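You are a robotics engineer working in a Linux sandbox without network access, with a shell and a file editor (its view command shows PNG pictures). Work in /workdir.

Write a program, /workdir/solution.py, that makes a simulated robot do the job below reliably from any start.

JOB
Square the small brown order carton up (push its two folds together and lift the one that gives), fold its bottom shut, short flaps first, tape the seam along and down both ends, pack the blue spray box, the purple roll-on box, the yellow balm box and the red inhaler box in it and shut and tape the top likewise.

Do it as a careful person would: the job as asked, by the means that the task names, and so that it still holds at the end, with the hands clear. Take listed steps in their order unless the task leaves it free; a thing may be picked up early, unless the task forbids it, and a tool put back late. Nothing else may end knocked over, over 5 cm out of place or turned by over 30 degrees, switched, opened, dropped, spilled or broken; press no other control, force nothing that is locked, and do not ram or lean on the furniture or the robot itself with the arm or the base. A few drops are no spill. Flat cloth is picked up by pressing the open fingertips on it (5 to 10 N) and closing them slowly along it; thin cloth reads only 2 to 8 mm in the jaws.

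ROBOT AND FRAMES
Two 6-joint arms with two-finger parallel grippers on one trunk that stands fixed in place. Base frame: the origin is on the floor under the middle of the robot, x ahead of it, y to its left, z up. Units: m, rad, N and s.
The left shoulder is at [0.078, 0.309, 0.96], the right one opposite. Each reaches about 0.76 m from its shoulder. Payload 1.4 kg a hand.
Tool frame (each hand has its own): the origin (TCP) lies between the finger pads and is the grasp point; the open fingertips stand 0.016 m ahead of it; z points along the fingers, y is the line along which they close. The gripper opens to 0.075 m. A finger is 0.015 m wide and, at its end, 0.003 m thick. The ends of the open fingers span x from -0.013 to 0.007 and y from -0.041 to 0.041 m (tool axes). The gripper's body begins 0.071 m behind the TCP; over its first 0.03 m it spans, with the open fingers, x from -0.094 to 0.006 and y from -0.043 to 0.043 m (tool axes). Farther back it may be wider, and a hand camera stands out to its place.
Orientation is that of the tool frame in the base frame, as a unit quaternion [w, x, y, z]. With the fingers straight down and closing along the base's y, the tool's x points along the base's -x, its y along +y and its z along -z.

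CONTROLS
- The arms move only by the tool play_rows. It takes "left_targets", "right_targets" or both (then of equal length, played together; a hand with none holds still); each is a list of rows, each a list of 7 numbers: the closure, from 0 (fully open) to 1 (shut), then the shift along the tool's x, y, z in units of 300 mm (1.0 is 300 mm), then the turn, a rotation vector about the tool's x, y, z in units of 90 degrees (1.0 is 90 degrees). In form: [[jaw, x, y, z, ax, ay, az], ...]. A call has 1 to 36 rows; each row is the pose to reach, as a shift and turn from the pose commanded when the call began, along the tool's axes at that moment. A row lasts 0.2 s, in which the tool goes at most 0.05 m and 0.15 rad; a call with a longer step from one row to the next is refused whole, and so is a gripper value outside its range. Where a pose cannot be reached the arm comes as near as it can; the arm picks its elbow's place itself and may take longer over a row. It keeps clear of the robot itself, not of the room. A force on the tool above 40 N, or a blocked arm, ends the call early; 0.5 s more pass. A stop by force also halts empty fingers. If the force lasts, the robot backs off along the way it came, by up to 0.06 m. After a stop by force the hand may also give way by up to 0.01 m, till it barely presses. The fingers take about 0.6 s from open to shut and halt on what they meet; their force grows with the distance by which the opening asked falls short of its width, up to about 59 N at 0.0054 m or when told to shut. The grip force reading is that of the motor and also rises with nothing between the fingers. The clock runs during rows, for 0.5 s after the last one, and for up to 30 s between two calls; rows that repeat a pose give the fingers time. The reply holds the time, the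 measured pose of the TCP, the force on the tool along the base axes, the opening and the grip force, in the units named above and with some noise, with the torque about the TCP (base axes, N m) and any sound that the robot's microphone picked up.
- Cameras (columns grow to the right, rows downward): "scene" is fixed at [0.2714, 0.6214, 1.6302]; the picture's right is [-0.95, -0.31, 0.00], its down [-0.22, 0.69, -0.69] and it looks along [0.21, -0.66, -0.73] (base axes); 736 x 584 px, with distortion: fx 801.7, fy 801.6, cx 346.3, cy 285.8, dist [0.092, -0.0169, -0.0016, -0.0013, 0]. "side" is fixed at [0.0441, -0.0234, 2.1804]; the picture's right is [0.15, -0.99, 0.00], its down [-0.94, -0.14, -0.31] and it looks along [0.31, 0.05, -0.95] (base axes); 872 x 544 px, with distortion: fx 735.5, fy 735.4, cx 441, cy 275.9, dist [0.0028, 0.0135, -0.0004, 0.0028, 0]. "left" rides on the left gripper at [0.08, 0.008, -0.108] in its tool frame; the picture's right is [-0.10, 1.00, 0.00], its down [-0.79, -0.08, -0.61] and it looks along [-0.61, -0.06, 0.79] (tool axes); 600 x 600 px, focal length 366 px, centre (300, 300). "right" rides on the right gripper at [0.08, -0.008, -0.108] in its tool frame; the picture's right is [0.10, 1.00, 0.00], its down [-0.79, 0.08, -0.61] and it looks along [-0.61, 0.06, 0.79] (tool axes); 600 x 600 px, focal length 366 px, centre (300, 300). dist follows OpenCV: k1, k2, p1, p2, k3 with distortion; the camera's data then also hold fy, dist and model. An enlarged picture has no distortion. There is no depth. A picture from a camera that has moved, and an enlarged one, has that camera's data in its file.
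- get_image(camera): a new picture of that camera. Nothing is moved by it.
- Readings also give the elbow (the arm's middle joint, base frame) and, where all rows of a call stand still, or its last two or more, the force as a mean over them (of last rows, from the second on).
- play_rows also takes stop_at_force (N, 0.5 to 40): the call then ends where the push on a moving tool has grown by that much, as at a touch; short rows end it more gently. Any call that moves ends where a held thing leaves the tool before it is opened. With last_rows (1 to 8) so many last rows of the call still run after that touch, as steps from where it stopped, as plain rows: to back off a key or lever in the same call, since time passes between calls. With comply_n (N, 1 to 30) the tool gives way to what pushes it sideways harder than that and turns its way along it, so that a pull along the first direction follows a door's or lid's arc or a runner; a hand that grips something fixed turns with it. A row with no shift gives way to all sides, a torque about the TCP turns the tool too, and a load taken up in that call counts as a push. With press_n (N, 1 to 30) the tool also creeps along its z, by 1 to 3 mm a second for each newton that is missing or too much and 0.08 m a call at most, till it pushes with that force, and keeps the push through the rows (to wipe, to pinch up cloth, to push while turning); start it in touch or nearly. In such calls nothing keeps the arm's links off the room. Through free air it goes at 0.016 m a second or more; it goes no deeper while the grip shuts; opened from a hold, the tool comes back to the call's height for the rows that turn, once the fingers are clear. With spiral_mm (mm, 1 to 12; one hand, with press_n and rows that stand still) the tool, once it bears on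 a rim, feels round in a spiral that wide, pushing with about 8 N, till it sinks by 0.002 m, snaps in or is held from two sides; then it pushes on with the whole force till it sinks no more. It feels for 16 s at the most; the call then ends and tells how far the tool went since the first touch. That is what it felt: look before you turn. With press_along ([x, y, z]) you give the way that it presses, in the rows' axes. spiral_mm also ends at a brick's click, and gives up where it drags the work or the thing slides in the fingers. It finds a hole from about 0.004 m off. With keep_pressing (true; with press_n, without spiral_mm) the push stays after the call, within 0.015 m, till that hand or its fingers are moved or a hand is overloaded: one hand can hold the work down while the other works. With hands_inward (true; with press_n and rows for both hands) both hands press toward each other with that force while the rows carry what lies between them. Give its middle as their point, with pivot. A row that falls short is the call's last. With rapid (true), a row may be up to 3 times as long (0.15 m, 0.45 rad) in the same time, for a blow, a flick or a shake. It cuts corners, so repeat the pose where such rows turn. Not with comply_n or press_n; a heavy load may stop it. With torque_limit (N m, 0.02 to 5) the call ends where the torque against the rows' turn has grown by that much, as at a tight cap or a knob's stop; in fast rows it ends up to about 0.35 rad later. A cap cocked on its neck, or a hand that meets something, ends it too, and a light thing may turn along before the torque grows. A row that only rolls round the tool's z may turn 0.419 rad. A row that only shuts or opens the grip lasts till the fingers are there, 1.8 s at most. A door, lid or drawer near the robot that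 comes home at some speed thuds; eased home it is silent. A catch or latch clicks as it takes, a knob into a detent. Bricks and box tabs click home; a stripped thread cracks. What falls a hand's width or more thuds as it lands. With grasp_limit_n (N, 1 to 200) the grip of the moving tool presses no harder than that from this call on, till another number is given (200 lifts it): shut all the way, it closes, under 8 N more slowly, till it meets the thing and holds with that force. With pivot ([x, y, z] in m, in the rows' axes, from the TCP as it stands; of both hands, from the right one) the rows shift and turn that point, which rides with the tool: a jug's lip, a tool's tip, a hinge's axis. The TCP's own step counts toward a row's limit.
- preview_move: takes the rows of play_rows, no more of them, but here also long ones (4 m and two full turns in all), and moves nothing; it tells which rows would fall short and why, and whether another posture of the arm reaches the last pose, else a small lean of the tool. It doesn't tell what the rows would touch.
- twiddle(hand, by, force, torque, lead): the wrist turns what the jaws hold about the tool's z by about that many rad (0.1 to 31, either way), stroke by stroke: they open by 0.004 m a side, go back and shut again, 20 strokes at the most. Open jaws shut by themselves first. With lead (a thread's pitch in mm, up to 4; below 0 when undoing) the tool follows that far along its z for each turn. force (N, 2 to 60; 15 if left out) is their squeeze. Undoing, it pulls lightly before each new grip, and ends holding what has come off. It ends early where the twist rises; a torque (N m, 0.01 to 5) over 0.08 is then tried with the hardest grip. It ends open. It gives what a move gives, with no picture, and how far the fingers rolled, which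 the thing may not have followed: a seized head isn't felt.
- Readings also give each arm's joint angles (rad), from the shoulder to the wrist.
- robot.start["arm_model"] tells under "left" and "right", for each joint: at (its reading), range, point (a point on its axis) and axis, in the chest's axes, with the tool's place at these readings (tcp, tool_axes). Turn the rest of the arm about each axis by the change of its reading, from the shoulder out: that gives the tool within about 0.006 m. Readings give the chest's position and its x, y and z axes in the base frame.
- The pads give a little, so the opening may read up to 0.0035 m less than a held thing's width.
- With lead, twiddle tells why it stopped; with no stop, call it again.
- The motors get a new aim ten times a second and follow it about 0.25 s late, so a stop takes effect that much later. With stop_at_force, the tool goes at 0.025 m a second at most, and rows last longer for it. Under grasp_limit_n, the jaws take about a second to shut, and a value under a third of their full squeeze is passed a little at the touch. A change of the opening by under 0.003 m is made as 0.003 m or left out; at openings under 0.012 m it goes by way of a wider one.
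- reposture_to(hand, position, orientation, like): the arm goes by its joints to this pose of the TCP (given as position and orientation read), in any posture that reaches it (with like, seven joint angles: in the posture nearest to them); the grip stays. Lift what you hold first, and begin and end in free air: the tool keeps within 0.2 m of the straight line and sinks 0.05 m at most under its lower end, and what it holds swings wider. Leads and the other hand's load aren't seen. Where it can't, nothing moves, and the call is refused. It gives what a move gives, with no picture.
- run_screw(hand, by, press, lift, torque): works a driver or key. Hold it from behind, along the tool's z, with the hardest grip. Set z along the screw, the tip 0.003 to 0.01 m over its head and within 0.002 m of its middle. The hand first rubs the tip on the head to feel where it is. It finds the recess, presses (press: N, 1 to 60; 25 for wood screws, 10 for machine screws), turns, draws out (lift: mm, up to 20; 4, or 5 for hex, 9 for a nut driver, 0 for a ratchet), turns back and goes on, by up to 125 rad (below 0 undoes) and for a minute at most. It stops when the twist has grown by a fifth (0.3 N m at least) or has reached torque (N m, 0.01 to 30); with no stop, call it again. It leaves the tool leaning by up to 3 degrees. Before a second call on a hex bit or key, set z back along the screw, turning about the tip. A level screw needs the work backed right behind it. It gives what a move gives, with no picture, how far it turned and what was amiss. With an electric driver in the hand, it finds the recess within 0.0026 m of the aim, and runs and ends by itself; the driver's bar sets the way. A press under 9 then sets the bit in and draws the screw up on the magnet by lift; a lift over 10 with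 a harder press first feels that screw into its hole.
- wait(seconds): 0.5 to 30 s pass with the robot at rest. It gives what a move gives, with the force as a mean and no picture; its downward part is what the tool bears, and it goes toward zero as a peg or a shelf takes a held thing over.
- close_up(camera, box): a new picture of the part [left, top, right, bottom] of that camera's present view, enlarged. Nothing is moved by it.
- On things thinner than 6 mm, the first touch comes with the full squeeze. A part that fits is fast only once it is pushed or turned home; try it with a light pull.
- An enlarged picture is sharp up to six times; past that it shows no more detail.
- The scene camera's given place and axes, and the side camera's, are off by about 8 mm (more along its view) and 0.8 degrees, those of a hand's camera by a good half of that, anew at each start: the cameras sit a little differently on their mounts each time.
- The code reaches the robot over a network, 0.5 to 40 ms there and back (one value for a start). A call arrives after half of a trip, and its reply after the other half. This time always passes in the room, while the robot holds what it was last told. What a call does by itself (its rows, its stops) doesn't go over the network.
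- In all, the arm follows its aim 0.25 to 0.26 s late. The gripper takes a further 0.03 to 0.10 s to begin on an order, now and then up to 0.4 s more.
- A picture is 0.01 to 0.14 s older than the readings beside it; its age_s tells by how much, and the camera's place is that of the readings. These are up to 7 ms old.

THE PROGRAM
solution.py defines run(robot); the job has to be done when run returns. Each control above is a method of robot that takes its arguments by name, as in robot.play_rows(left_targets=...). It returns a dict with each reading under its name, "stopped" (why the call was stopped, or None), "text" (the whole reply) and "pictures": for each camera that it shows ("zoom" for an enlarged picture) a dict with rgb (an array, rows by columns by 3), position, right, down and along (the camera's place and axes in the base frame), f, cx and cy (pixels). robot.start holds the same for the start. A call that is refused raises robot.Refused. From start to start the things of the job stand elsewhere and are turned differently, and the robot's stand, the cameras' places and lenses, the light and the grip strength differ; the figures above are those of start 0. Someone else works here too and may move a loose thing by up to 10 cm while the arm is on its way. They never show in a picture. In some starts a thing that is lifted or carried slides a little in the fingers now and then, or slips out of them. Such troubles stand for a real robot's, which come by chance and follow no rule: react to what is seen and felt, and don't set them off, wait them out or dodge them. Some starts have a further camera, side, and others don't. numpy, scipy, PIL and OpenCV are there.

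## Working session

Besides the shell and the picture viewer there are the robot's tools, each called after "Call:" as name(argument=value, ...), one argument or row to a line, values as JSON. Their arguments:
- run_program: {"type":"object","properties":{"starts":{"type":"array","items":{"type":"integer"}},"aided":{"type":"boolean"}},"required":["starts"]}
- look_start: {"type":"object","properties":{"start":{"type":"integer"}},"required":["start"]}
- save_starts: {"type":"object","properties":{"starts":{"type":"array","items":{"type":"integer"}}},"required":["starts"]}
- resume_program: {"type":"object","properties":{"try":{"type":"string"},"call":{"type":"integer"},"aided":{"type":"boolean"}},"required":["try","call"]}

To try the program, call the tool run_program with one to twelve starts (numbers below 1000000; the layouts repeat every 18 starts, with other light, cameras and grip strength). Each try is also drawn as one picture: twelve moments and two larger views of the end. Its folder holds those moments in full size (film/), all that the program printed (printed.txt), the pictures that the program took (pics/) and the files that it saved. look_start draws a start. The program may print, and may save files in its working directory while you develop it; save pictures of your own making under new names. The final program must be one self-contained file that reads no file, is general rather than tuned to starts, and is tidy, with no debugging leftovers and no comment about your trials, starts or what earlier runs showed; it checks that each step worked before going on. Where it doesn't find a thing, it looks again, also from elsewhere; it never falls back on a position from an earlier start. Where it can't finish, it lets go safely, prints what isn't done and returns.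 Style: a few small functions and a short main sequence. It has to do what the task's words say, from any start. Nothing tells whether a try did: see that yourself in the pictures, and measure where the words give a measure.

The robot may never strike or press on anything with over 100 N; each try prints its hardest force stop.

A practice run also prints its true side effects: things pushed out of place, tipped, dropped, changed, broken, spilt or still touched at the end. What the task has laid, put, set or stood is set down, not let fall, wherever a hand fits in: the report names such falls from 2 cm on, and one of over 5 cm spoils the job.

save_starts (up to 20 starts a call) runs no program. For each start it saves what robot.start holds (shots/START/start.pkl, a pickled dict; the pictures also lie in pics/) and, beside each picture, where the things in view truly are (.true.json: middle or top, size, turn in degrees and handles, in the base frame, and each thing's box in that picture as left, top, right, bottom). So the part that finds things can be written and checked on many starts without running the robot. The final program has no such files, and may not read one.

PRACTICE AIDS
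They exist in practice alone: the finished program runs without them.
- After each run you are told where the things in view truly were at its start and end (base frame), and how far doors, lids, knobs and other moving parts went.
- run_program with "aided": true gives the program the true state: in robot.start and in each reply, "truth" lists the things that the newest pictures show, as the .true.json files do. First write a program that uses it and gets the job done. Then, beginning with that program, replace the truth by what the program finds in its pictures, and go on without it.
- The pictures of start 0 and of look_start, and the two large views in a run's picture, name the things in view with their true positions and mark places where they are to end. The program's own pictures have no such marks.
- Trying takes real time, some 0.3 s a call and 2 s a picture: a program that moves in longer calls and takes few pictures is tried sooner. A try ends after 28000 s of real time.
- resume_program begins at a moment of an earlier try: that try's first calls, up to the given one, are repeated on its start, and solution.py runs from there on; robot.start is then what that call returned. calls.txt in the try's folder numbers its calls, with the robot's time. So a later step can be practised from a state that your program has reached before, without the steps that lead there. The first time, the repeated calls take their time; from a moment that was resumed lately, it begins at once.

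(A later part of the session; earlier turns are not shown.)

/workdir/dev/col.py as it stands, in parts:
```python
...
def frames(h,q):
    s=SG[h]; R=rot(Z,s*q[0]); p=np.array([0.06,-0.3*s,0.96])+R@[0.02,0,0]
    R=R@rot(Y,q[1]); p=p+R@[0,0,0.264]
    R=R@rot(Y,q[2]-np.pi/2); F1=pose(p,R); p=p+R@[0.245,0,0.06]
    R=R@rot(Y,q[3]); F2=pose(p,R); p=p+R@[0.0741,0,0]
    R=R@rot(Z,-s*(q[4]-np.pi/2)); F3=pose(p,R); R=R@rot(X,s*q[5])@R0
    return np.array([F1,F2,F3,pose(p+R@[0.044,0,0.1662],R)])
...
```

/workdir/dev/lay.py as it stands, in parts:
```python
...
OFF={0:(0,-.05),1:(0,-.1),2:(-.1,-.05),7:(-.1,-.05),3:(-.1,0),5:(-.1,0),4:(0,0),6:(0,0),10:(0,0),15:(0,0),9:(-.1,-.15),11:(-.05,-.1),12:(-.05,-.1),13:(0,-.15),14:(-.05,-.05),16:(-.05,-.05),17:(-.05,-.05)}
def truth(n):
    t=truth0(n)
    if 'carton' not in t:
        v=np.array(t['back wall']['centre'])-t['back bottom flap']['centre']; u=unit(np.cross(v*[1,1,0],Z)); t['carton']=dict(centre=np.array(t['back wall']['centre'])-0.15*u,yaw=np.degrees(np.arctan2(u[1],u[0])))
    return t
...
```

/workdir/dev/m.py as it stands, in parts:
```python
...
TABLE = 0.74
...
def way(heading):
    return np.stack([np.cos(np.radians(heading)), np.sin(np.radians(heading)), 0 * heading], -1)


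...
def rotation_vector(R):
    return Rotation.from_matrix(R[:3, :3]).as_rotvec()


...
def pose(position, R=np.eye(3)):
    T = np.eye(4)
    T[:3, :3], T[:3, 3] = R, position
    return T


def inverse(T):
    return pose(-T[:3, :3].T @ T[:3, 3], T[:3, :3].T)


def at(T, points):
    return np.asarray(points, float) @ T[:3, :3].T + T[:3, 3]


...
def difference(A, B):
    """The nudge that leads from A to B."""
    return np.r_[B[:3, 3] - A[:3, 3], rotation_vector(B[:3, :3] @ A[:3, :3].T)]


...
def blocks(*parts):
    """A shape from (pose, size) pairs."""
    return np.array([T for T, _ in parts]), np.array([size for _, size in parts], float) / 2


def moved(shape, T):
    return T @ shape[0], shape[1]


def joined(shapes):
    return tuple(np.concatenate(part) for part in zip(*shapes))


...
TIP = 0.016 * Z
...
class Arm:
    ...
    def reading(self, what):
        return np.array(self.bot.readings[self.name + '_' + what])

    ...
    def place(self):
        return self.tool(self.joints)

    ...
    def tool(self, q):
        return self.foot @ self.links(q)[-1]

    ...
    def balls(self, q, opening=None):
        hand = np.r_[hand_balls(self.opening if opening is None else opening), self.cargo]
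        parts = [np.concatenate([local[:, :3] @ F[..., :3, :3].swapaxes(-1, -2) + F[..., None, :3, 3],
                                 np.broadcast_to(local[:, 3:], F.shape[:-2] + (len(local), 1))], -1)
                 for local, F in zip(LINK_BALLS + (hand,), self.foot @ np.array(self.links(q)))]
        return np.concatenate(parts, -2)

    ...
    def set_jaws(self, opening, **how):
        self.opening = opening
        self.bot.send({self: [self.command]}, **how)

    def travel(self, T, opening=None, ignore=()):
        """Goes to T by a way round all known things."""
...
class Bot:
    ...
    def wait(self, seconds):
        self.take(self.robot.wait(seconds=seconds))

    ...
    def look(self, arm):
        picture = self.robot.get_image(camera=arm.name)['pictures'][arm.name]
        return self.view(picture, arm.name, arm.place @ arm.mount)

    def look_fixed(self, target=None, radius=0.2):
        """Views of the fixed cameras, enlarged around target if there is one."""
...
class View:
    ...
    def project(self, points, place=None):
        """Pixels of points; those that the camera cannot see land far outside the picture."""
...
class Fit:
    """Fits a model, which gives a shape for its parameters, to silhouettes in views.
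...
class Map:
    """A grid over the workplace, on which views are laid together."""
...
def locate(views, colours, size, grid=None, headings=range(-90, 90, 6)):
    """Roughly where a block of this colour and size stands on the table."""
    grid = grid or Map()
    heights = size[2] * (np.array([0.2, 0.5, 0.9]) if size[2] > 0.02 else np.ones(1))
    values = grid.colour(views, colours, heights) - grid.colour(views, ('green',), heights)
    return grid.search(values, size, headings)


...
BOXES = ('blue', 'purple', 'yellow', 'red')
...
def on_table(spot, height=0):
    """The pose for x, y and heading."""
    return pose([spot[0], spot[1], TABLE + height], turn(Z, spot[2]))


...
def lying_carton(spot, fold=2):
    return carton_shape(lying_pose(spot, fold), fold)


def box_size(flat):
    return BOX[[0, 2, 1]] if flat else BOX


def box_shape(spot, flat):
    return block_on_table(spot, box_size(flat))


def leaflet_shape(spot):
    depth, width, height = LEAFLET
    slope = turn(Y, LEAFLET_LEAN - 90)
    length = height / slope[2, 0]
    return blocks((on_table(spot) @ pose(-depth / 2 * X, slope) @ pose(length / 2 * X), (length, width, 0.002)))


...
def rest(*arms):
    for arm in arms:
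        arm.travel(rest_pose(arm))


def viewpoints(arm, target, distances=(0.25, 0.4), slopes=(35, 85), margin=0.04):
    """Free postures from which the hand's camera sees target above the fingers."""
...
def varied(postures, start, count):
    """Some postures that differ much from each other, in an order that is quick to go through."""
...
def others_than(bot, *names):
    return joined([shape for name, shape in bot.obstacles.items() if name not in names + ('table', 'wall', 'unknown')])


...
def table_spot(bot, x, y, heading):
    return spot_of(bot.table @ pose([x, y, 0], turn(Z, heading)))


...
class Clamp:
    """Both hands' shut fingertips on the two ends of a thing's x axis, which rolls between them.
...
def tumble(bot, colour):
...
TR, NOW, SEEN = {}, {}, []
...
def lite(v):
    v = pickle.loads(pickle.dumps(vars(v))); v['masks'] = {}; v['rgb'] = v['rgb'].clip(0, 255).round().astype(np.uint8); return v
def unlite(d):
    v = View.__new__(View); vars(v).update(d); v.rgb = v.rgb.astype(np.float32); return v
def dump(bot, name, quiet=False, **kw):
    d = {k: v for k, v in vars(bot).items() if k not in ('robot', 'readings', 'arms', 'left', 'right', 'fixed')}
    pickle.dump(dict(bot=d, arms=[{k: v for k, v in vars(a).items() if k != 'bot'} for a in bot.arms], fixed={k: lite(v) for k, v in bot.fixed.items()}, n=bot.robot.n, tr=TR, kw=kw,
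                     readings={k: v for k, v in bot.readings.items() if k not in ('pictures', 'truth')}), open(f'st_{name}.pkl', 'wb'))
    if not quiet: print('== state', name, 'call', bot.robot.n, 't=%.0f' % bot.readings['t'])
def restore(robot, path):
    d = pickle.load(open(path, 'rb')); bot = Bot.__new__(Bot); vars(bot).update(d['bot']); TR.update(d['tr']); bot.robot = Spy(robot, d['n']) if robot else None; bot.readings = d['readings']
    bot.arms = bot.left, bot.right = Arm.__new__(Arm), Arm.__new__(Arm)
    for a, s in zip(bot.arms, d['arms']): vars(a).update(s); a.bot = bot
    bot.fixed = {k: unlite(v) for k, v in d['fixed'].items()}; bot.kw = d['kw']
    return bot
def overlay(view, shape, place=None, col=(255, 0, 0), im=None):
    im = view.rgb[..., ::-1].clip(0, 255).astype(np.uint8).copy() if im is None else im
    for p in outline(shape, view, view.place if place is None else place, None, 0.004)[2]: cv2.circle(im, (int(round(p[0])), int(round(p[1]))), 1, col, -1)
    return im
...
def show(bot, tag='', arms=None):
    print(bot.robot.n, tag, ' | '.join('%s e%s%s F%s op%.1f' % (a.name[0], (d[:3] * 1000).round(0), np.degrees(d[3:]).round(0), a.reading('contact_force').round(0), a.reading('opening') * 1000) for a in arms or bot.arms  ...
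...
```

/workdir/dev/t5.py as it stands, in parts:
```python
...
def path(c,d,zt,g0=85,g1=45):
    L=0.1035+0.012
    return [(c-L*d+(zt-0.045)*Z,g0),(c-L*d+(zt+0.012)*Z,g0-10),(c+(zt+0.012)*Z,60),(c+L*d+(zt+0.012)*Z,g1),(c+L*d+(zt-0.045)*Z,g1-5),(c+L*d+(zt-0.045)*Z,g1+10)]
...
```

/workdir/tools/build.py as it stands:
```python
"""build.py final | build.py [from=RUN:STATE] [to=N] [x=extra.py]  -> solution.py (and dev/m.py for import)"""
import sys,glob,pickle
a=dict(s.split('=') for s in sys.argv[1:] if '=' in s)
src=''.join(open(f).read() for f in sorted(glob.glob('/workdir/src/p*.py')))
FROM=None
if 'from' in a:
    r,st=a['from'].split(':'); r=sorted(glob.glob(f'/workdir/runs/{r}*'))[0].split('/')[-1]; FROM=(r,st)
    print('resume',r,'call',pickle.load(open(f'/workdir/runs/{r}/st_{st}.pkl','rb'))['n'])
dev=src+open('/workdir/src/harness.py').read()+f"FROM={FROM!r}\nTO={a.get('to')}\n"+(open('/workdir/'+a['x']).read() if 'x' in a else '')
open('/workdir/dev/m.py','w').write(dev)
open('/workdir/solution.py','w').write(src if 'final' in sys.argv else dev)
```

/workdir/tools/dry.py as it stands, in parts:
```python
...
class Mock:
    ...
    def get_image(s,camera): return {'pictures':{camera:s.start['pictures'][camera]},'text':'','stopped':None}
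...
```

View /workdir/runs/065_start3/film.png

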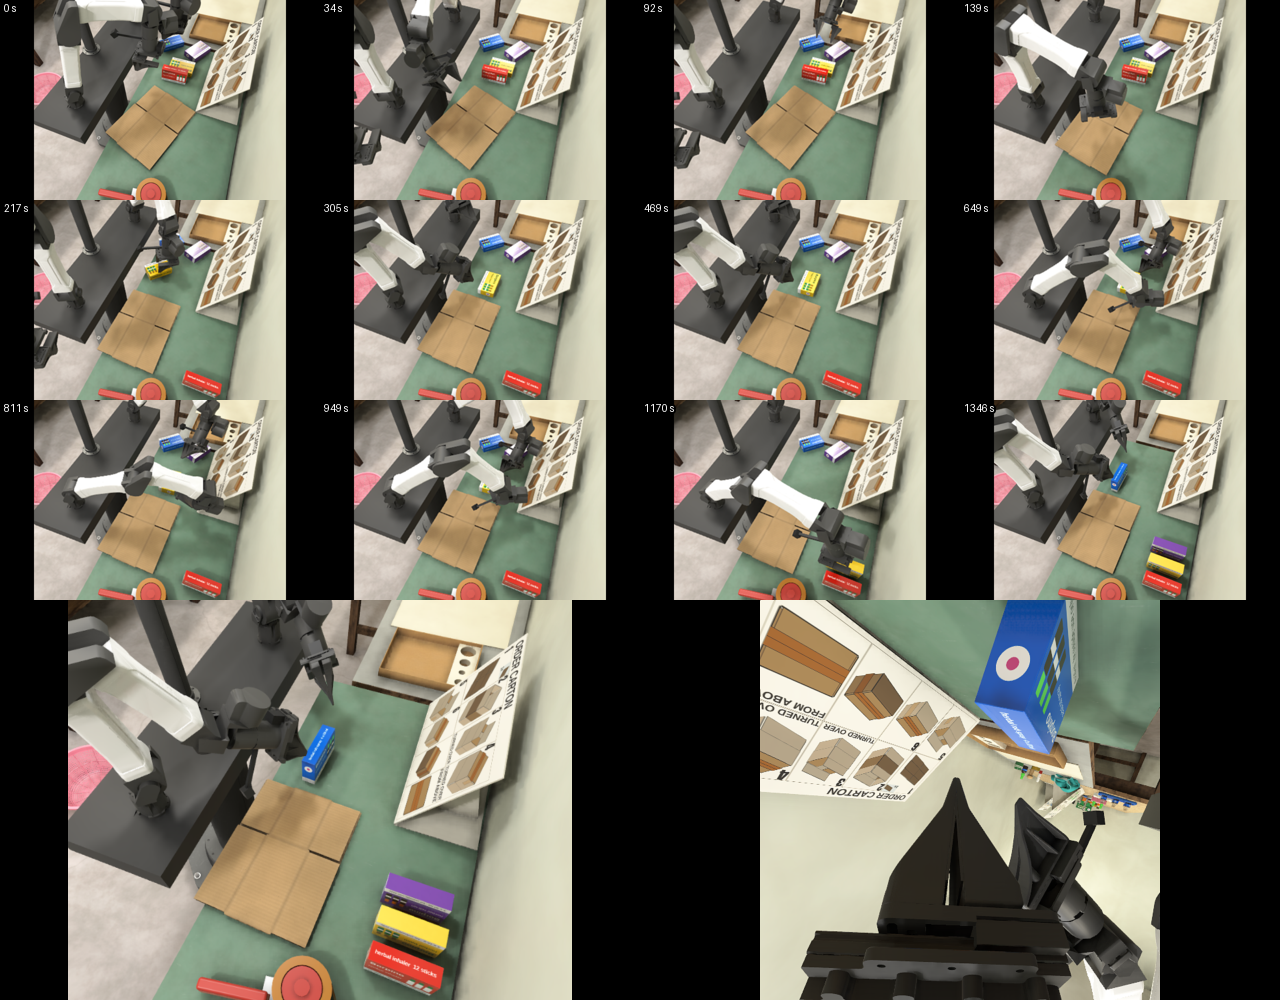

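```bash
cd /workdir; cat > x/a.py <<'E'
def boxinfo(c):
    t=next((v for k,v in NOW.items() if k.startswith(c)),None); return t and (t['centre'],t['yaw'],t.get('tilt'))
def extra(bot):
    c='yellow'
    def see(self,index,force,lift=0,**k):
        bot.look_fixed(np.r_[bot.places[c][:2],0.77],0.1); 
        F=self.frames[index]
        print(bot.robot.n,index,force,boxinfo(c),*[(a.name[0],(at(inverse(F),at(a.place,TIP))*1000).round(0)) for a in bot.arms]); show(bot)
        for v in SEEN[-2:]: cv2.imwrite(f'my_{bot.robot.n:04d}_{v.camera}.jpg', v.rgb[..., ::-1])
    sq=Clamp.squeeze
    def s2(self,*a,**k): sq(self,*a,**k); see(self,*a)
    Clamp.squeeze=s2
    tumble(bot,c)
E
python3 tools/build.py from=065_start3:c149 x=x/a.py
```

```text
resume 065_start3 call 149
```

Call:
resume_program(
  try="065_start3",
  call=149,
  aided=true,
)

```text
start 3: the program ran to its end; ended at 265 s after 36 calls; force stops 0; side effects: none; picture: runs/066_start3/film.png
truly, at the start (base frame, m): small brown order carton middle [0.395, -0.147, 0.742], turned -108.0 degrees; blue spray box middle [0.285, 0.301, 0.757], turned 43.0 degrees; small brown order carton inside top [0.35, -0.133, 0.818], turned -108.0 degrees; purple roll-on box middle [0.448, 0.285, 0.757], turned -118.0 degrees; yellow balm box middle [0.401, 0.141, 0.757], turned 2.0 degrees; red inhaler box middle [0.385, 0.06, 0.781], turned 4.0 degrees; small brown order carton left bottom flap middle [0.319, -0.097, 0.748], turned to 0.0 degrees (shut 90.0, open 0.0); small brown order carton front bottom flap middle [0.308, -0.12, 0.742], turned to 0.0 degrees (shut 90.0, open 0.0); small brown order carton left wall middle [0.403, -0.124, 0.748], turned to 2.0 degrees (shut 90.0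, open 0.0); small brown order carton back bottom flap middle [0.262, -0.262, 0.751], turned to 0.0 degrees (shut 90.0, open 0.0); small brown order carton right bottom flap middle [0.258, -0.287, 0.744], turned to -0.0 degrees (shut 90.0, open 0.0); small brown order carton back wall middle [0.349, -0.29, 0.751], turned to 178.0 degrees (shut 90.0, open 0.0); small brown order carton left top flap middle [0.486, -0.15, 0.748], turned to 0.0 degrees (shut 90.0, open 0.0); small brown order carton front top flap middle [0.482, -0.175, 0.742], turned to 0.0 degrees (shut 90.0, open 0.0); small brown order carton right wall middle [0.342, -0.314, 0.744], turned to 2.0 degrees (shut 90.0, open 0.0); carton leaflet middle [0.638, 0.12, 0.873], turned -90.0 degrees
truly, at the end (base frame, m): 
truly, parts that move: small brown order carton left bottom flap turns from 90 (shut) to 0 (open) degrees: 0 at the start, 0 to 0 on the way, 0 at the end; small brown order carton front bottom flap turns from 90 (shut) to 0 (open) degrees: 0 at the start, 0 to 0.1 on the way, 0.1 at the end; small brown order carton left wall turns from 90 (shut) to 0 (open) degrees: 2 at the start, 2 to 2 on the way, 2 at the end; small brown order carton back bottom flap turns from 90 (shut) to 0 (open) degrees: 0 at the start, 0 to 0 on the way, 0 at the end; small brown order carton right bottom flap turns from 90 (shut) to 0 (open) degrees: -0 at the start, -0 to -0 on the way, 0 at the end; small brown order carton back wall turns from 90 (shut) to 0 (open) degrees: 178 at the start, 178 to 178 on the way, 178 at the end; small brown order carton left top flap turns from 90 (shut) to 0 (open) degrees: 0 at the start, 0 to 0 on the way, 0 at the end; small brown order carton front top flap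 turns from 90 (shut) to 0 (open) degrees: 0 at the start, 0 to 0.1 on the way, 0.1 at the end
164 0 6.5 ([0.372, 0.012, 0.757], 84.0, 90) ('l', array([64., 27.,  3.])) ('r', array([-64.,  26.,   1.]))
164  l e[ 0 -2 4][-1 -0 -1] F[-2 9 3] op0.0 | r e[3 3 3][ 1 -1 1] F[ -3 -10  3] op0.0
[ WARN:0@161.618] global loadsave.cpp:1063 imwrite_ Unsupported depth image for selected encoder is fallbacked to CV_8U.
167 1 6.5 ([0.386, 0.012, 0.774], 83.0, 117) ('l', array([67., 24.,  5.])) ('r', array([-63.,  23.,   6.]))
167  l e[ 7 -1 4][-0 -2 0] F[-2 4 -4] op0.0 | r e[9 3 4][ 1 -2 -0] F[-8 -7 2] op0.0
172 2 6.5 ([0.401, 0.011, 0.782], 82.0, 139) ('l', array([67., 27., -2.])) ('r', array([-64.,  28.,  -4.]))
172  l e[ 0 -1 -0][ 0 -1 0] F[-7 7 0] op0.0 | r e[-1 4 -1][-1 0 -0] F[-8 -6 0] op0.0
175 3 6.5 ([0.425, 0.008, 0.783], 83.0, 174) ('l', array([66., 31.,  2.])) ('r', array([-65.,  24.,  -4.]))
175  l e[ 3 -2 3][-0 -1 0] F[-9 6 1] op0.0 | r e[-2 2 -4][-1 0 0] F[-10 -5  0] op0.0
180 -1 0 ([0.428, 0.008, 0.781], 84.0, 180) ('l', array([69., 27., -3.])) ('r', array([-69.,  26.,  -6.]))
180  l e[-0 2 -1][-0 1 0] F[-11  2  2] op0.0 | r e[-4 -1 -2][ 0 2 -0] F[ 4 1 -2] op0.0
  185 tumble yellow [ 0.426  0.004 83.339]  38s
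```

```bash
cd /workdir; cat > x/b.py <<'E'
def boxinfo(c):
    t=next((v for k,v in NOW.items() if k.startswith(c)),None); return t and (t['centre'],t['yaw'],t.get('tilt'))
def extra(bot):
    c='yellow'; bot.readings=bot.robot.start
    vs=bot.look_fixed(np.r_[bot.places[c][:2],0.77],0.1)
    print(boxinfo(c),*[(a.name[0],(at(a.place,TIP)*1000).round(0),a.reading('contact_force')) for a in bot.arms])
    for v in vs+[bot.look(a) for a in bot.arms]: cv2.imwrite(f'my_{v.camera}.jpg', v.rgb[..., ::-1].clip(0,255).astype(np.uint8))
E
python3 tools/build.py from=065_start3:c149 x=x/b.py; sed -i 's/v.rgb\[..., ::-1\])$/v.rgb[..., ::-1].clip(0, 255).astype(np.uint8))/' src/harness.py; grep -n imwrite src/harness.py
```

```text
resume 065_start3 call 149
46:        for v in views: cv2.imwrite(f'my_{bot.robot.n:04d}_{tag}_{v.camera}.jpg', v.rgb[..., ::-1].clip(0, 255).astype(np.uint8))
```

Call:
resume_program(
  try="065_start3",
  call=163,
  aided=true,
)

```text
start 3: the program ran to its end; ended at 253 s after 4 calls; force stops 0; side effects: order pack is still touched; picture: runs/067_start3/film.png
truly, at the start (base frame, m): small brown order carton middle [0.395, -0.147, 0.742], turned -108.0 degrees; blue spray box middle [0.285, 0.301, 0.757], turned 43.0 degrees; small brown order carton inside top [0.35, -0.133, 0.818], turned -108.0 degrees; purple roll-on box middle [0.448, 0.285, 0.757], turned -118.0 degrees; yellow balm box middle [0.401, 0.141, 0.757], turned 2.0 degrees; red inhaler box middle [0.385, 0.06, 0.781], turned 4.0 degrees; small brown order carton left bottom flap middle [0.319, -0.097, 0.748], turned to 0.0 degrees (shut 90.0, open 0.0); small brown order carton front bottom flap middle [0.308, -0.12, 0.742], turned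 to 0.0 degrees (shut 90.0, open 0.0); small brown order carton left wall middle [0.403, -0.124, 0.748], turned to 2.0 degrees (shut 90.0, open 0.0); small brown order carton back bottom flap middle [0.262, -0.262, 0.751], turned to 0.0 degrees (shut 90.0, open 0.0); small brown order carton right bottom flap middle [0.258, -0.287, 0.744], turned to -0.0 degrees (shut 90.0, open 0.0); small brown order carton back wall middle [0.349, -0.29, 0.751], turned to 178.0 degrees (shut 90.0, open 0.0); small brown order carton left top flap middle [0.486, -0.15, 0.748], turned to 0.0 degrees (shut 90.0, open 0.0); small brown order carton front top flap middle [0.482, -0.175, 0.742], turned to 0.0 degrees (shut 90.0, open 0.0); small brown order carton right wall middle [0.342, -0.314, 0.744], turned to 2.0 degrees (shut 90.0, open 0.0); carton leaflet middle [0.638, 0.12, 0.873], turned -90.0 degrees
truly, at the end (base frame, m): blue spray box middle [0.285, 0.301, 0.757], turned 43.0 degrees; small brown order carton inside top [0.291, -0.18, 0.818], turned -92.0 degrees; purple roll-on box middle [0.448, 0.285, 0.757], turned -118.0 degrees; yellow balm box middle [0.388, 0.009, 0.775], turned 80.0 degrees; red inhaler box middle [0.641, -0.404, 0.781], turned 1.0 degrees; small brown order carton left wall middle [0.339, -0.156, 0.748], turned to 2.0 degrees (shut 90.0, open 0.0); small brown order carton left top flap middle [0.426, -0.159, 0.748], turned to 0.0 degrees (shut 90.0, open 0.0); small brown order carton left bottom flap middle [0.251, -0.153, 0.748], turned to 0.0 degrees (shut 90.0, open 0.0); small brown order carton front top flap middle [0.429, -0.184, 0.742], turned to 0.1 degrees (shut 90.0, open 0.0); small brown order carton front bottom flap middle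 [0.247, -0.178, 0.742], turned to 0.1 degrees (shut 90.0, open 0.0); carton leaflet middle [0.638, 0.12, 0.873], turned -90.0 degrees; small brown order carton back wall middle [0.333, -0.331, 0.751], turned to 178.0 degrees (shut 90.0, open 0.0); small brown order carton back top flap middle [0.425, -0.334, 0.751], turned to 0.0 degrees (shut 90.0, open 0.0); small brown order carton back bottom flap middle [0.242, -0.328, 0.751], turned to 0.0 degrees (shut 90.0, open 0.0); small brown order carton right wall middle [0.333, -0.356, 0.744], turned to 2.0 degrees (shut 90.0, open 0.0); small brown order carton right top flap middle [0.42, -0.359, 0.744], turned to 0.0 degrees (shut 90.0, open 0.0)
truly, parts that move: small brown order carton left bottom flap turns from 90 (shut) to 0 (open) degrees: 0 at the start, 0 to 0 on the way, 0 at the end; small brown order carton front bottom flap turns from 90 (shut) to 0 (open) degrees: 0 at the start, 0 to 0.1 on the way, 0.1 at the end; small brown order carton left wall turns from 90 (shut) to 0 (open) degrees: 2 at the start, 2 to 2 on the way, 2 at the end; small brown order carton back bottom flap turns from 90 (shut) to 0 (open) degrees: 0 at the start, 0 to 0 on the way, 0 at the end; small brown order carton right bottom flap turns from 90 (shut) to 0 (open) degrees: -0 at the start, -0 to -0 on the way, 0 at the end; small brown order carton back wall turns from 90 (shut) to 0 (open) degrees: 178 at the start, 178 to 178 on the way, 178 at the end; small brown order carton left top flap turns from 90 (shut) to 0 (open) degrees: 0 at the start, 0 to 0 on the way, 0 at the end; small brown order carton front top flap turns from 90 (shut) to 0 (open) degrees: 0 at the start, 0 to 0.1 on the way, 0.1 at the end
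([0.39, 0.009, 0.775], 79.0, 119) ('l', array([381.,  74., 796.]), array([ 0. ,  4.4, -4.6])) ('r', array([354., -51., 790.]), array([-7.1, -5.8,  0.6]))
```

```bash
cd /workdir; python3 tools/build.py >/dev/null; cat > dev/v1.py <<'E'
import sys; sys.path.insert(0,'/workdir/dev')
from m import *
ims=[]
for r,c,n in (('065_start4','yellow',6),('065_start9','purple',6),('065_start13','red',5)):
    bot=restore(None,f'/workdir/runs/{r}/st_fail.pkl'); views=[unlite(d) for d in pickle.load(open(f'/workdir/runs/{r}/views_fail.pkl','rb'))][-n:]
    t=next(v for k,v in TR.items() if k.startswith(c)); print(r,c,t['centre'],t['yaw'],bot.places.get(c),[v.camera for v in views])
    near=bot.places.get(c); grid=Map() if near is None else Map(near[:2],(0.2,0.2))
    for flat in (False,True):
        score,spot=locate(views,(c,),box_size(flat),grid)
        f=Fit(lambda s: box_shape(s, flat), spot, [0.02, 0.02, 15], views, (c, 'white'), 0.018, others_than(bot, c))
        print('  ',flat,round(score,2),spot,f.x,round(f.quality,2),f.support,f.doubt)
    for v in views:
        im=overlay(v,box_shape(f.x,True)); p=v.project(np.array(t['centre'])); s=int(0.11*v.focus[0]/np.linalg.norm(v.place[:3,3]-t['centre']))
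        im=cv2.warpAffine(im,np.array([[105/s,0,105-p[0]*105/s],[0,105/s,105-p[1]*105/s]]),(210,210)); ims.append(im)
    ims+= [ims[0]*0]*(6-n)
cv2.imwrite('/workdir/v/a.png',np.vstack([np.hstack(ims[i:i+6]) for i in (0,6,12)]))
E
python3 dev/v1.py
```

```text
065_start4 yellow [0.396, 0.041, 0.757] 83.0 [ 0.457  0.036 83.645] ['left', 'right', 'scene', 'side', 'left', 'left']
   False 0.56 [ 0.422  0.041 84.   ] [ 0.421  0.04  83.092] 0.32 136 [0.001 0.001 0.193]
   True 0.52 [ 0.402  0.041 84.   ] [ 0.399  0.044 83.346] 0.67 282 [0.001 0.001 0.146]
065_start9 purple [0.425, 0.077, 0.757] 27.0 None ['scene', 'side', 'left', 'left', 'right', 'right']
   False 0.41 [ 0.425  0.075 42.   ] [ 0.436  0.074 44.656] 0.11 30 [0.001 0.001 0.608]
   True 0.36 [ 0.43  0.08 30.  ] [ 0.43   0.084 27.047] 0.31 83 [0.001 0.001 0.474]
065_start13 red [0.369, -0.024, 0.757] -87.0 [  0.382  -0.011 -90.   ] ['left', 'scene', 'side', 'left', 'left']
   False 0.37 [  0.387  -0.011 -90.   ] [  0.388  -0.018 -87.219] 0.15 51 [0.001 0.001 0.513]
   True 0.44 [  0.377  -0.021 -84.   ] [  0.384  -0.019 -86.971] 0.5 175 [0.001 0.001 0.222]
```

View /workdir/v/a.png

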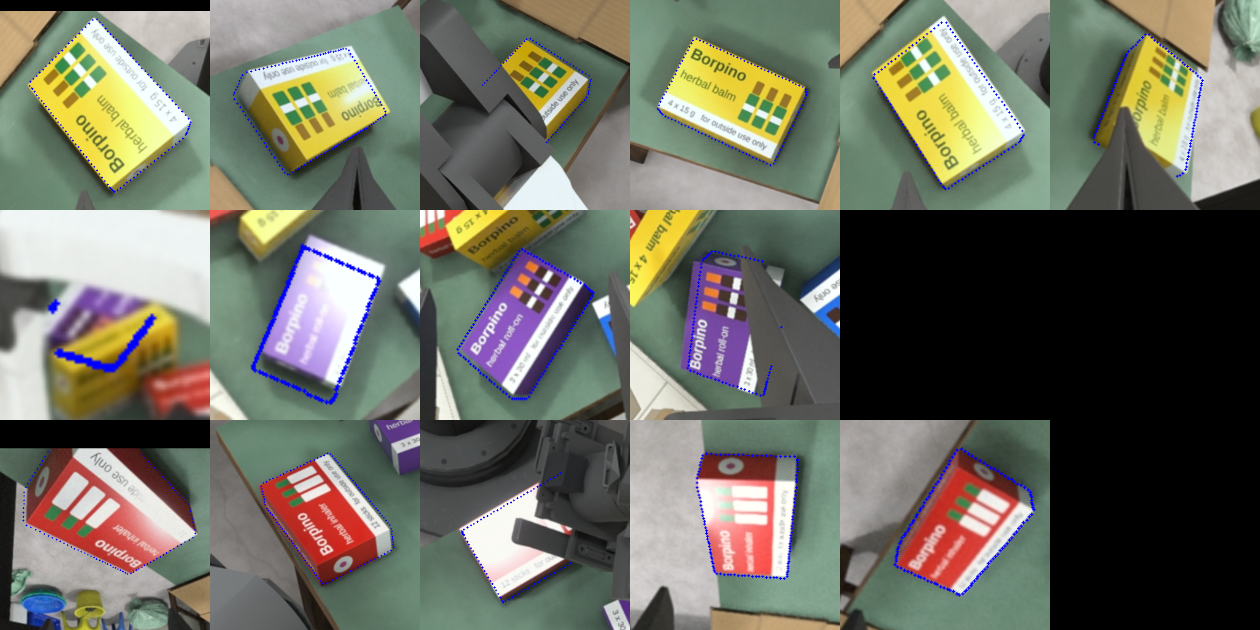

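```bash
cd /workdir; cat > dev/v2.py <<'E'
import sys; sys.path.insert(0,'/workdir/dev')
from m import *
for r in sys.argv[1:]:
    bot=restore(None,f'/workdir/runs/{r}/st_1.pkl'); print(r)
    for a in bot.arms: print('  ',a.name,'foot',(at(a.foot,a.shoulder)-a.shoulder)*1000,np.degrees(rotation_vector(a.foot)).round(2),'mount',difference(a.lens,a.mount)[:3]*1000,np.degrees(difference(a.lens,a.mount)[3:]).round(2))
    import lay; n=int(r.split('start')[1]); t=lay.truth(n%18)
    sh=[box_shape(np.r_[b['centre'][:2],b['yaw']],b['centre'][2]<0.77) for k,b in t.items() if k.endswith('box') and k.split()[0] in BOXES]
    cols=[k.split()[0] for k,b in t.items() if k.endswith('box') and k.split()[0] in BOXES]
    k=t['carton']; sh.append(lying_carton(np.r_[(np.array(k['centre'])+0.075*way(k['yaw']))[:2],k['yaw']])); cols.append('brown')
    try: views=[unlite(d) for d in pickle.load(open(f'/workdir/runs/{r}/views_survey.pkl','rb'))]
    except: views=[unlite(d) for d in pickle.load(open(f'/workdir/runs/{r}/views_fail.pkl','rb'))][-6:]
    for v in views:
        row=''
        for i,(s,c) in enumerate(zip(sh,cols)):
            f=Fit(lambda x:moved(s,pose([x[0],x[1],0])),[0,0],[0.02,0.02],[v],(c,'white') if c!='brown' else (c,),0.018,joined(sh[:i]+sh[i+1:]),slack=(1e-5,1e-5))
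            row+=' %s[%3.0f %3.0f q%.1f]'%(c[0],*(f.x*1000),f.quality) if f.support>20 and f.doubt.max()<0.003 else ' '*16
        print('   %-6s'%v.camera,v.place[:3,3].round(2),row)
E
python3 dev/v2.py 065_start3 065_start4 065_start9 065_start13
```

```text
065_start3
   left foot [-5.632 -0.33  -2.432] [-0.2  -1.12 -0.26] mount [-2.903  5.622 -2.96 ] [ 0.17 -0.11 -0.12]
   right foot [ 5.491  0.428 -7.31 ] [ 0.05 -0.9  -0.32] mount [3.084 2.098 2.142] [-0.14 -0.15 -0.12]
   scene  [ 0.54 -0.62  1.61]  b[ -1  -2 q0.4] p[ -1  -4 q0.8] y[ -2  -4 q0.5] r[ -2  -5 q0.6] b[ -4  -4 q0.8]
   side   [ 0.07 -0.88  1.11]  b[ -1   2 q0.7]                                 r[ 11  30 q0.4] b[ -4  -4 q0.8]
   left   [0.27 0.31 1.08]  b[ -1  -4 q0.7] p[ -1  -4 q0.6] y[ -1  -5 q0.7] r[ -1  -6 q0.5] b[ -2 -13 q0.9]
   left   [0.42 0.2  1.05]  b[ -3  -4 q0.5]                 y[ -4  -6 q0.4] r[ -4  -6 q0.4] b[ -7  -8 q0.7]
   right  [ 0.16 -0.42  1.12]                                                                  b[ -4  -8 q0.8]
   right  [ 0.09 -0.6   1.1 ]                                                                  b[ -1  -4 q0.6]
065_start4
   left foot [ 3.183  0.778 -1.699] [ 0.3  -1.29  0.18] mount [ 2.627 -4.032 -2.886] [ 0.06 -0.6   0.08]
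   right foot [-3.388 -1.262  1.719] [ 0.25 -0.46  0.05] mount [-1.706  1.607 -0.525] [-0.19 -0.05  0.01]
   scene  [0.13 0.56 1.67]  b[  6   4 q0.5] p[  6   5 q0.6] y[  4   8 q0.7] r[  5   8 q0.6] b[  7   4 q1.0]
   side   [ 0.2  -0.13  1.82]  b[  3   5 q0.6] p[  3   5 q0.4] y[  4   6 q0.7] r[  4   4 q0.7] b[  8   5 q1.0]
   left   [0.31 0.33 1.07]  b[  2   3 q0.5] p[  3   3 q0.5] y[  5   4 q0.9] r[  6   2 q0.6] b[ 10  -4 q0.7]
   left   [0.5  0.34 1.13]  b[  2   2 q0.5]                 y[  3   3 q0.8] r[  4   2 q0.4] b[  5  -3 q0.9]
   right  [ 0.26 -0.43  1.11]                                                                  b[  4   5 q0.5]
   right  [ 0.45 -0.48  1.07]                                                                  b[  5   5 q0.7]
065_start9
   left foot [-1.13   1.058  0.207] [ 0.05 -0.27 -0.25] mount [ 0.66  -1.29   0.423] [0.01 0.06 0.04]
   right foot [ 1.244 -1.453 -3.987] [ 0.21 -0.92  0.04] mount [  6.711  -5.593 -12.366] [ 0.13 -0.43  0.13]
   scene  [-0.66 -1.47  2.31]                                                  r[ -2   0 q0.7] b[ -4  -1 q1.0]
   side   [0.62 0.14 1.82]  b[ -9   1 q0.7] p[ -9   2 q0.6]                 r[ -8   2 q0.8] b[ -6   0 q0.8]
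   left   [0.32 0.23 1.09]  b[  5   6 q0.4] p[  1   4 q0.4] y[  4  -1 q0.6] r[ -3  16 q0.6] b[ -7   9 q0.5]
   left   [0.26 0.04 1.05]                  p[ 10  -1 q0.4] y[ 10   1 q0.5] r[  8   1 q0.7] b[  5  -2 q0.7]
   right  [ 0.29 -0.5   1.11]                                                                  b[ -6  -1 q1.0]
   right  [ 0.28 -0.66  1.16]                                                                  b[ -6  -3 q0.5]
065_start13
   left foot [-1.491 -0.026 -6.02 ] [0.09 0.14 0.1 ] mount [-0.262 -1.011  1.286] [-0.1   0.1   0.04]
   right foot [ 0.872  0.552 -2.462] [-0.02 -0.26 -0.17] mount [0.625 4.44  1.169] [-0.01 -0.28 -0.02]
   scene  [ 0.15 -0.73  1.59]  b[ 16   5 q0.7] p[ 15   4 q0.8] y[ 13   3 q0.6] r[ 13   2 q0.9] b[ 11   1 q0.8]
   side   [ 0.54 -0.1   1.91]  b[ 13   4 q0.8] p[ 13   5 q0.6]                 r[ 12   2 q0.5] b[ 11   2 q1.0]
   left   [0.29 0.21 1.09]  b[  3   3 q0.6] p[ -1   6 q0.5] y[  3   7 q0.6] r[  1   8 q0.9] b[  1   2 q0.5]
   left   [0.35 0.04 1.09]  b[  6   3 q0.7]                 y[  6   4 q0.6] r[  7   7 q0.6] b[  2   7 q0.5]
   right  [ 0.21 -0.51  1.08]                                                                  b[ 15   0 q0.9]
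   right  [ 0.4  -0.54  1.09]                                                                                 
```

```bash
cd /workdir; nproc; ls -la --time-style=full-iso runs/065_start*/st_1.pkl runs/065_start*/st_fail.pkl | awk '{print $7,$9}'; cat dev/c3.py | cut -c1-240
```

```text
2
19:51:59.008481021 runs/065_start13/st_1.pkl
19:54:21.786867253 runs/065_start13/st_fail.pkl
19:52:05.147545509 runs/065_start3/st_1.pkl
20:08:10.145133215 runs/065_start3/st_fail.pkl
19:51:58.031756853 runs/065_start4/st_1.pkl
19:57:26.500466313 runs/065_start4/st_fail.pkl
19:51:55.800481165 runs/065_start9/st_1.pkl
19:52:16.060480255 runs/065_start9/st_fail.pkl
from fit import *; from col import frames; import pickle,sys
np.set_printoptions(precision=2,suppress=True,linewidth=200)
def grav(h,q):
    # rough gravity torque per joint
    def U(q):
        T,P=fk(h,q,True); return 9.81*(1.0*(P[0]+P[1])[2]/2+1.0*(P[1][2]+P[2][2])/2+0.45*(P[2]+P[3])[2]/2+0.75*(T@[-0.04,0,-0.1,1])[2])
    return np.array([(U(q+1e-4*e)-U(q))/1e-4 for e in np.eye(6)])
runs=['058_start3','058_start4']; D=[]
for i,r in enumerate(runs):
    for o in pickle.load(open(f'/workdir/runs/{r}/P.pkl','rb')):
        o['i']=i; o['a']=2*i+(o['h']=='right'); o['g']=grav(o['h'],o['q']); o['W']=np.linalg.cholesky(np.linalg.inv(o['cov']*0.3**2+np.diag([0.0004**2]*3+[0.001**2]*3))).T
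        o['F']=fk(o['h'],o['q']); o['J']=jac(o['h'],o['q']); D.append(o)
print('fk vs read',np.abs([np.r_[(o['F'][:3,3]-o['at'][:3,3])*1000,np.degrees(rv(o['F'][:3,:3]@o['at'][:3,:3].T))] for o in D]).max(0))
def sk(v): return np.cross(np.eye(3),v)
def solve(feats,verbose=True):
    cols={}; rows=[]
    for o in D:
        p=o['T0'][:3,3]; y=np.r_[o['T'][:3,3]-p,rv(o['T'][:3,:3]@o['T0'][:3,:3].T)]; J=o['J'].copy(); J[:3]+=np.cross(J[3:].T,p-o['F'][:3,3]).T; R=o['at'][:3,:3]; f={}
        for j in range(6):
            f[('off',o['a'],j)]=J[:,j]*0.03
            if 'flex' in feats: f[('flex',0,j)]=-J[:,j]*o['g'][j]*0.01
            if 'flexa' in feats: f[('flexa',o['a'],j)]=-J[:,j]*o['g'][j]*0.01
            if 'play' in feats: f[('play',0,j)]=-J[:,j]*np.tanh(o['g'][j]/0.1)*0.01
            if 'dir' in feats: f[('dir',0,j)]=-J[:,j]*np.sign(o['q'][j]-o['q0'][j])*0.01
            if 'gain' in feats: f[('gain',o['a'],j)]=J[:,j]*(o['q'][j]-[0,0.3,1.5,1,1.57,0][j])*0.01
            if 'sin' in feats: f[('sin',o['a'],j)]=J[:,j]*np.sin(o['q'][j])*0.01; f[('cos',o['a'],j)]=J[:,j]*np.cos(o['q'][j])*0.01
        for j in range(3):
            f[('camp',o['a'],j)]=np.r_[R[:,j],0,0,0]*0.003; f[('camr',o['a'],j)]=np.r_[0,0,0,R[:,j]]*0.006
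            if 'base' in feats: f[('basep',o['a'],j)]=np.r_[np.eye(3)[j],0,0,0]*0.003; f[('baser',o['a'],j)]=np.r_[np.cross(np.eye(3)[j],p-[0.06,0.3*(1-2*(o['a']%2)),0.96]),np.eye(3)[j]]*0.01
        f[('obj',o['i'],0)]=np.r_[X,0,0,0]*0.0005; f[('obj',o['i'],1)]=np.r_[Y,0,0,0]*0.0005; f[('obj',o['i'],2)]=np.r_[np.cross(Z,p-[0.44,-0.17,0]),Z]*0.004; f[('tab',0,0)]=np.r_[Z,0,0,0]*0.001
        for k in f: cols.setdefault(k,len(cols))
        rows.append((f,y,o['W']))
    A=np.zeros((len(D),6,len(cols)))
    for a,(f,y,W) in zip(A,rows):
        for k,v in f.items(): a[:,cols[k]]=v
    Yv=np.array([r[1] for r in rows]); W=np.array([r[2] for r in rows]); w=np.ones(len(D))
    for _ in range(6):
        B=(W@A*w[:,None,None]).reshape(-1,len(cols)); x=np.linalg.solve(B.T@B+np.eye(len(cols)),B.T@(np.einsum('nij,nj->ni',W,Yv)*w[:,None]).ravel()); e=Yv-A@x; chi=np.linalg.norm(np.einsum('nij,nj->ni',W,e),axis=1)/6**.5; w=1/np.sqrt(1+(ch
    et=np.array([v[:3]+np.cross(v[3:],o['at'][:3,3]-o['T0'][:3,3]) for v,o in zip(e,D)])
    print(feats,'chi med %.2f'%np.median(chi),'tcp rms',np.sqrt((et**2).mean(0))*1000,'rot',np.degrees(np.sqrt((e[:,3:]**2).mean(0))))
    if verbose:
        sc=dict(off=np.degrees(.03),flex=10,flexa=10,play=np.degrees(.01),dir=np.degrees(.01),gain=1,camp=3,camr=np.degrees(.006),basep=3,baser=np.degrees(.01),obj=1,tab=1,sin=.573,cos=.573)
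        for n,a in sorted({k[:2] for k in cols}): print('   ',n,a,np.array([x[cols[(n,a,j)]] for j in range(6) if (n,a,j) in cols])*sc[n])
    return e
if __name__=='__main__':
    for f in ((),('flex',),('play',),('dir',),('gain',),('base',),('sin',),('flex','play','dir'),('flexa',),('flex','play','dir','gain'),('flex','play','dir','base')): solve(f,False)
    solve(('flex','play','dir'))
```

```bash
cd /workdir; cat > x/a.py <<'E'
import json
def extra(bot):
    sys.path.insert(0,'/workdir/dev'); import lay
    k=TR['carton']; n=min(range(18),key=lambda n:np.linalg.norm(np.array(lay.truth(n)['carton']['centre'])-k['centre'])+abs(lay.truth(n)['carton']['yaw']-k['yaw'])); t=lay.truth(n); print('layout',n)
    bot.table=on_table([0.325+lay.OFF[n][0],-0.165+lay.OFF[n][1],0]); lf=table_spot(bot,0.413,0.285,0)
    bot.obstacles={'table':blocks((bot.table@pose([0.26,0,-0.01]),(0.53,2.5,0.2))),'leaflet':leaflet_shape(lf),'wall':blocks((bot.table@pose(0.62*X),(0.2,2.5,2)))}
    D=[]
    def rec(arm,tag):
        p=bot.robot.get_image(camera=arm.name)['pictures'][arm.name]
        D.append(dict(arm=arm.name,tag=tag,pic={k:v for k,v in p.items() if k!='rgb'},jpg=cv2.imencode('.png',p['rgb'])[1],q=np.delete(arm.reading('joint angles'),2),lead=arm.lead.copy(),place=arm.place@arm.mount,op=float(arm.reading('opening')),F=arm.reading('contact_force'),balls=np.concatenate([a.balls(a.joints) for a in bot.arms])))
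    boxes=np.mean([b['centre'] for k,b in t.items() if k.endswith('box') and k.split()[0] in BOXES],0)*[1,1,0]+TABLE*Z; c=np.r_[bot.places['carton'][:2],TABLE]; gun=on_table(table_spot(bot,0.224,-0.33,0))[:3,3]
    for arm in bot.arms:
        for op in (0,0.04,0.075): arm.set_jaws(op); bot.wait(0.7); rec(arm,'jaws')
        for tg,cnt in ((c,14),(boxes,14 if arm.side<0 else 6),((c+gun)/2,0 if arm.side<0 else 7)):
            ps=viewpoints(arm,tg,(0.2,0.45),(25,88),0.025)
            for q in varied(ps,arm.aim,cnt) if cnt and len(ps) else ():
                try: arm.travel(arm.tool(q)); rec(arm,'v')
                except Trouble as e: print(e)
        rest(arm)
    pickle.dump(dict(D=D,layout=n,lens={a.name:a.lens for a in bot.arms},fixed=[lite(v) for v in bot.look_fixed()]),open('D.pkl','wb')); print(len(D))
E
python3 tools/build.py to=1 x=x/a.py; grep -n "def truth" -A8 dev/lay.py | cut -c1-200
```

```text
3:def truth(n):
4-    t=truth0(n)
5-    if 'carton' not in t:
6-        v=np.array(t['back wall']['centre'])-t['back bottom flap']['centre']; u=unit(np.cross(v*[1,1,0],Z)); t['carton']=dict(centre=np.array(t['back wall']['centre'])-0.15*u,yaw=np.degrees(np.arcta
7-    return t
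8:def truth0(n):
9-    return {t['name'].replace('small brown order ','').replace('carton ',''):t for f in glob.glob(f'/workdir/shots/{n}/pics/*.true.json') for t in (lambda d:d if isinstance(d,list) else d['things'])
10-def rect(c,yaw,a,b): return np.array(c)[:2]+np.array([[a,b],[-a,b],[-a,-b],[a,-b]])/2@rot(Z,rad(yaw))[:2,:2].T
11-if __name__=='__main__':
12-  ims=[]
13-  for n in range(18):
14-    t=truth(n); im=np.full((330,480,3),255,np.uint8); px=lambda P:np.round(np.c_[(0.5-np.asarray(P)[:,1])*370,(0.9-np.asarray(P)[:,0])*370]).astype(np.int32)
15-    if n in OFF: o=np.array(OFF[n]); cv2.fillPoly(im,[px(np.array([[.325,-.62],[.84,-.62],[.84,.345],[.325,.345]])+o)],(200,230,200)); cv2.fillPoly(im,[px(np.array([[.642,-.09],[.835,-.09],[.835,.3
16-    else: print({k:(v['centre'],v['yaw']) for k,v in t.items() if k in('leaflet','red tape gun','brown gift tray')})
```

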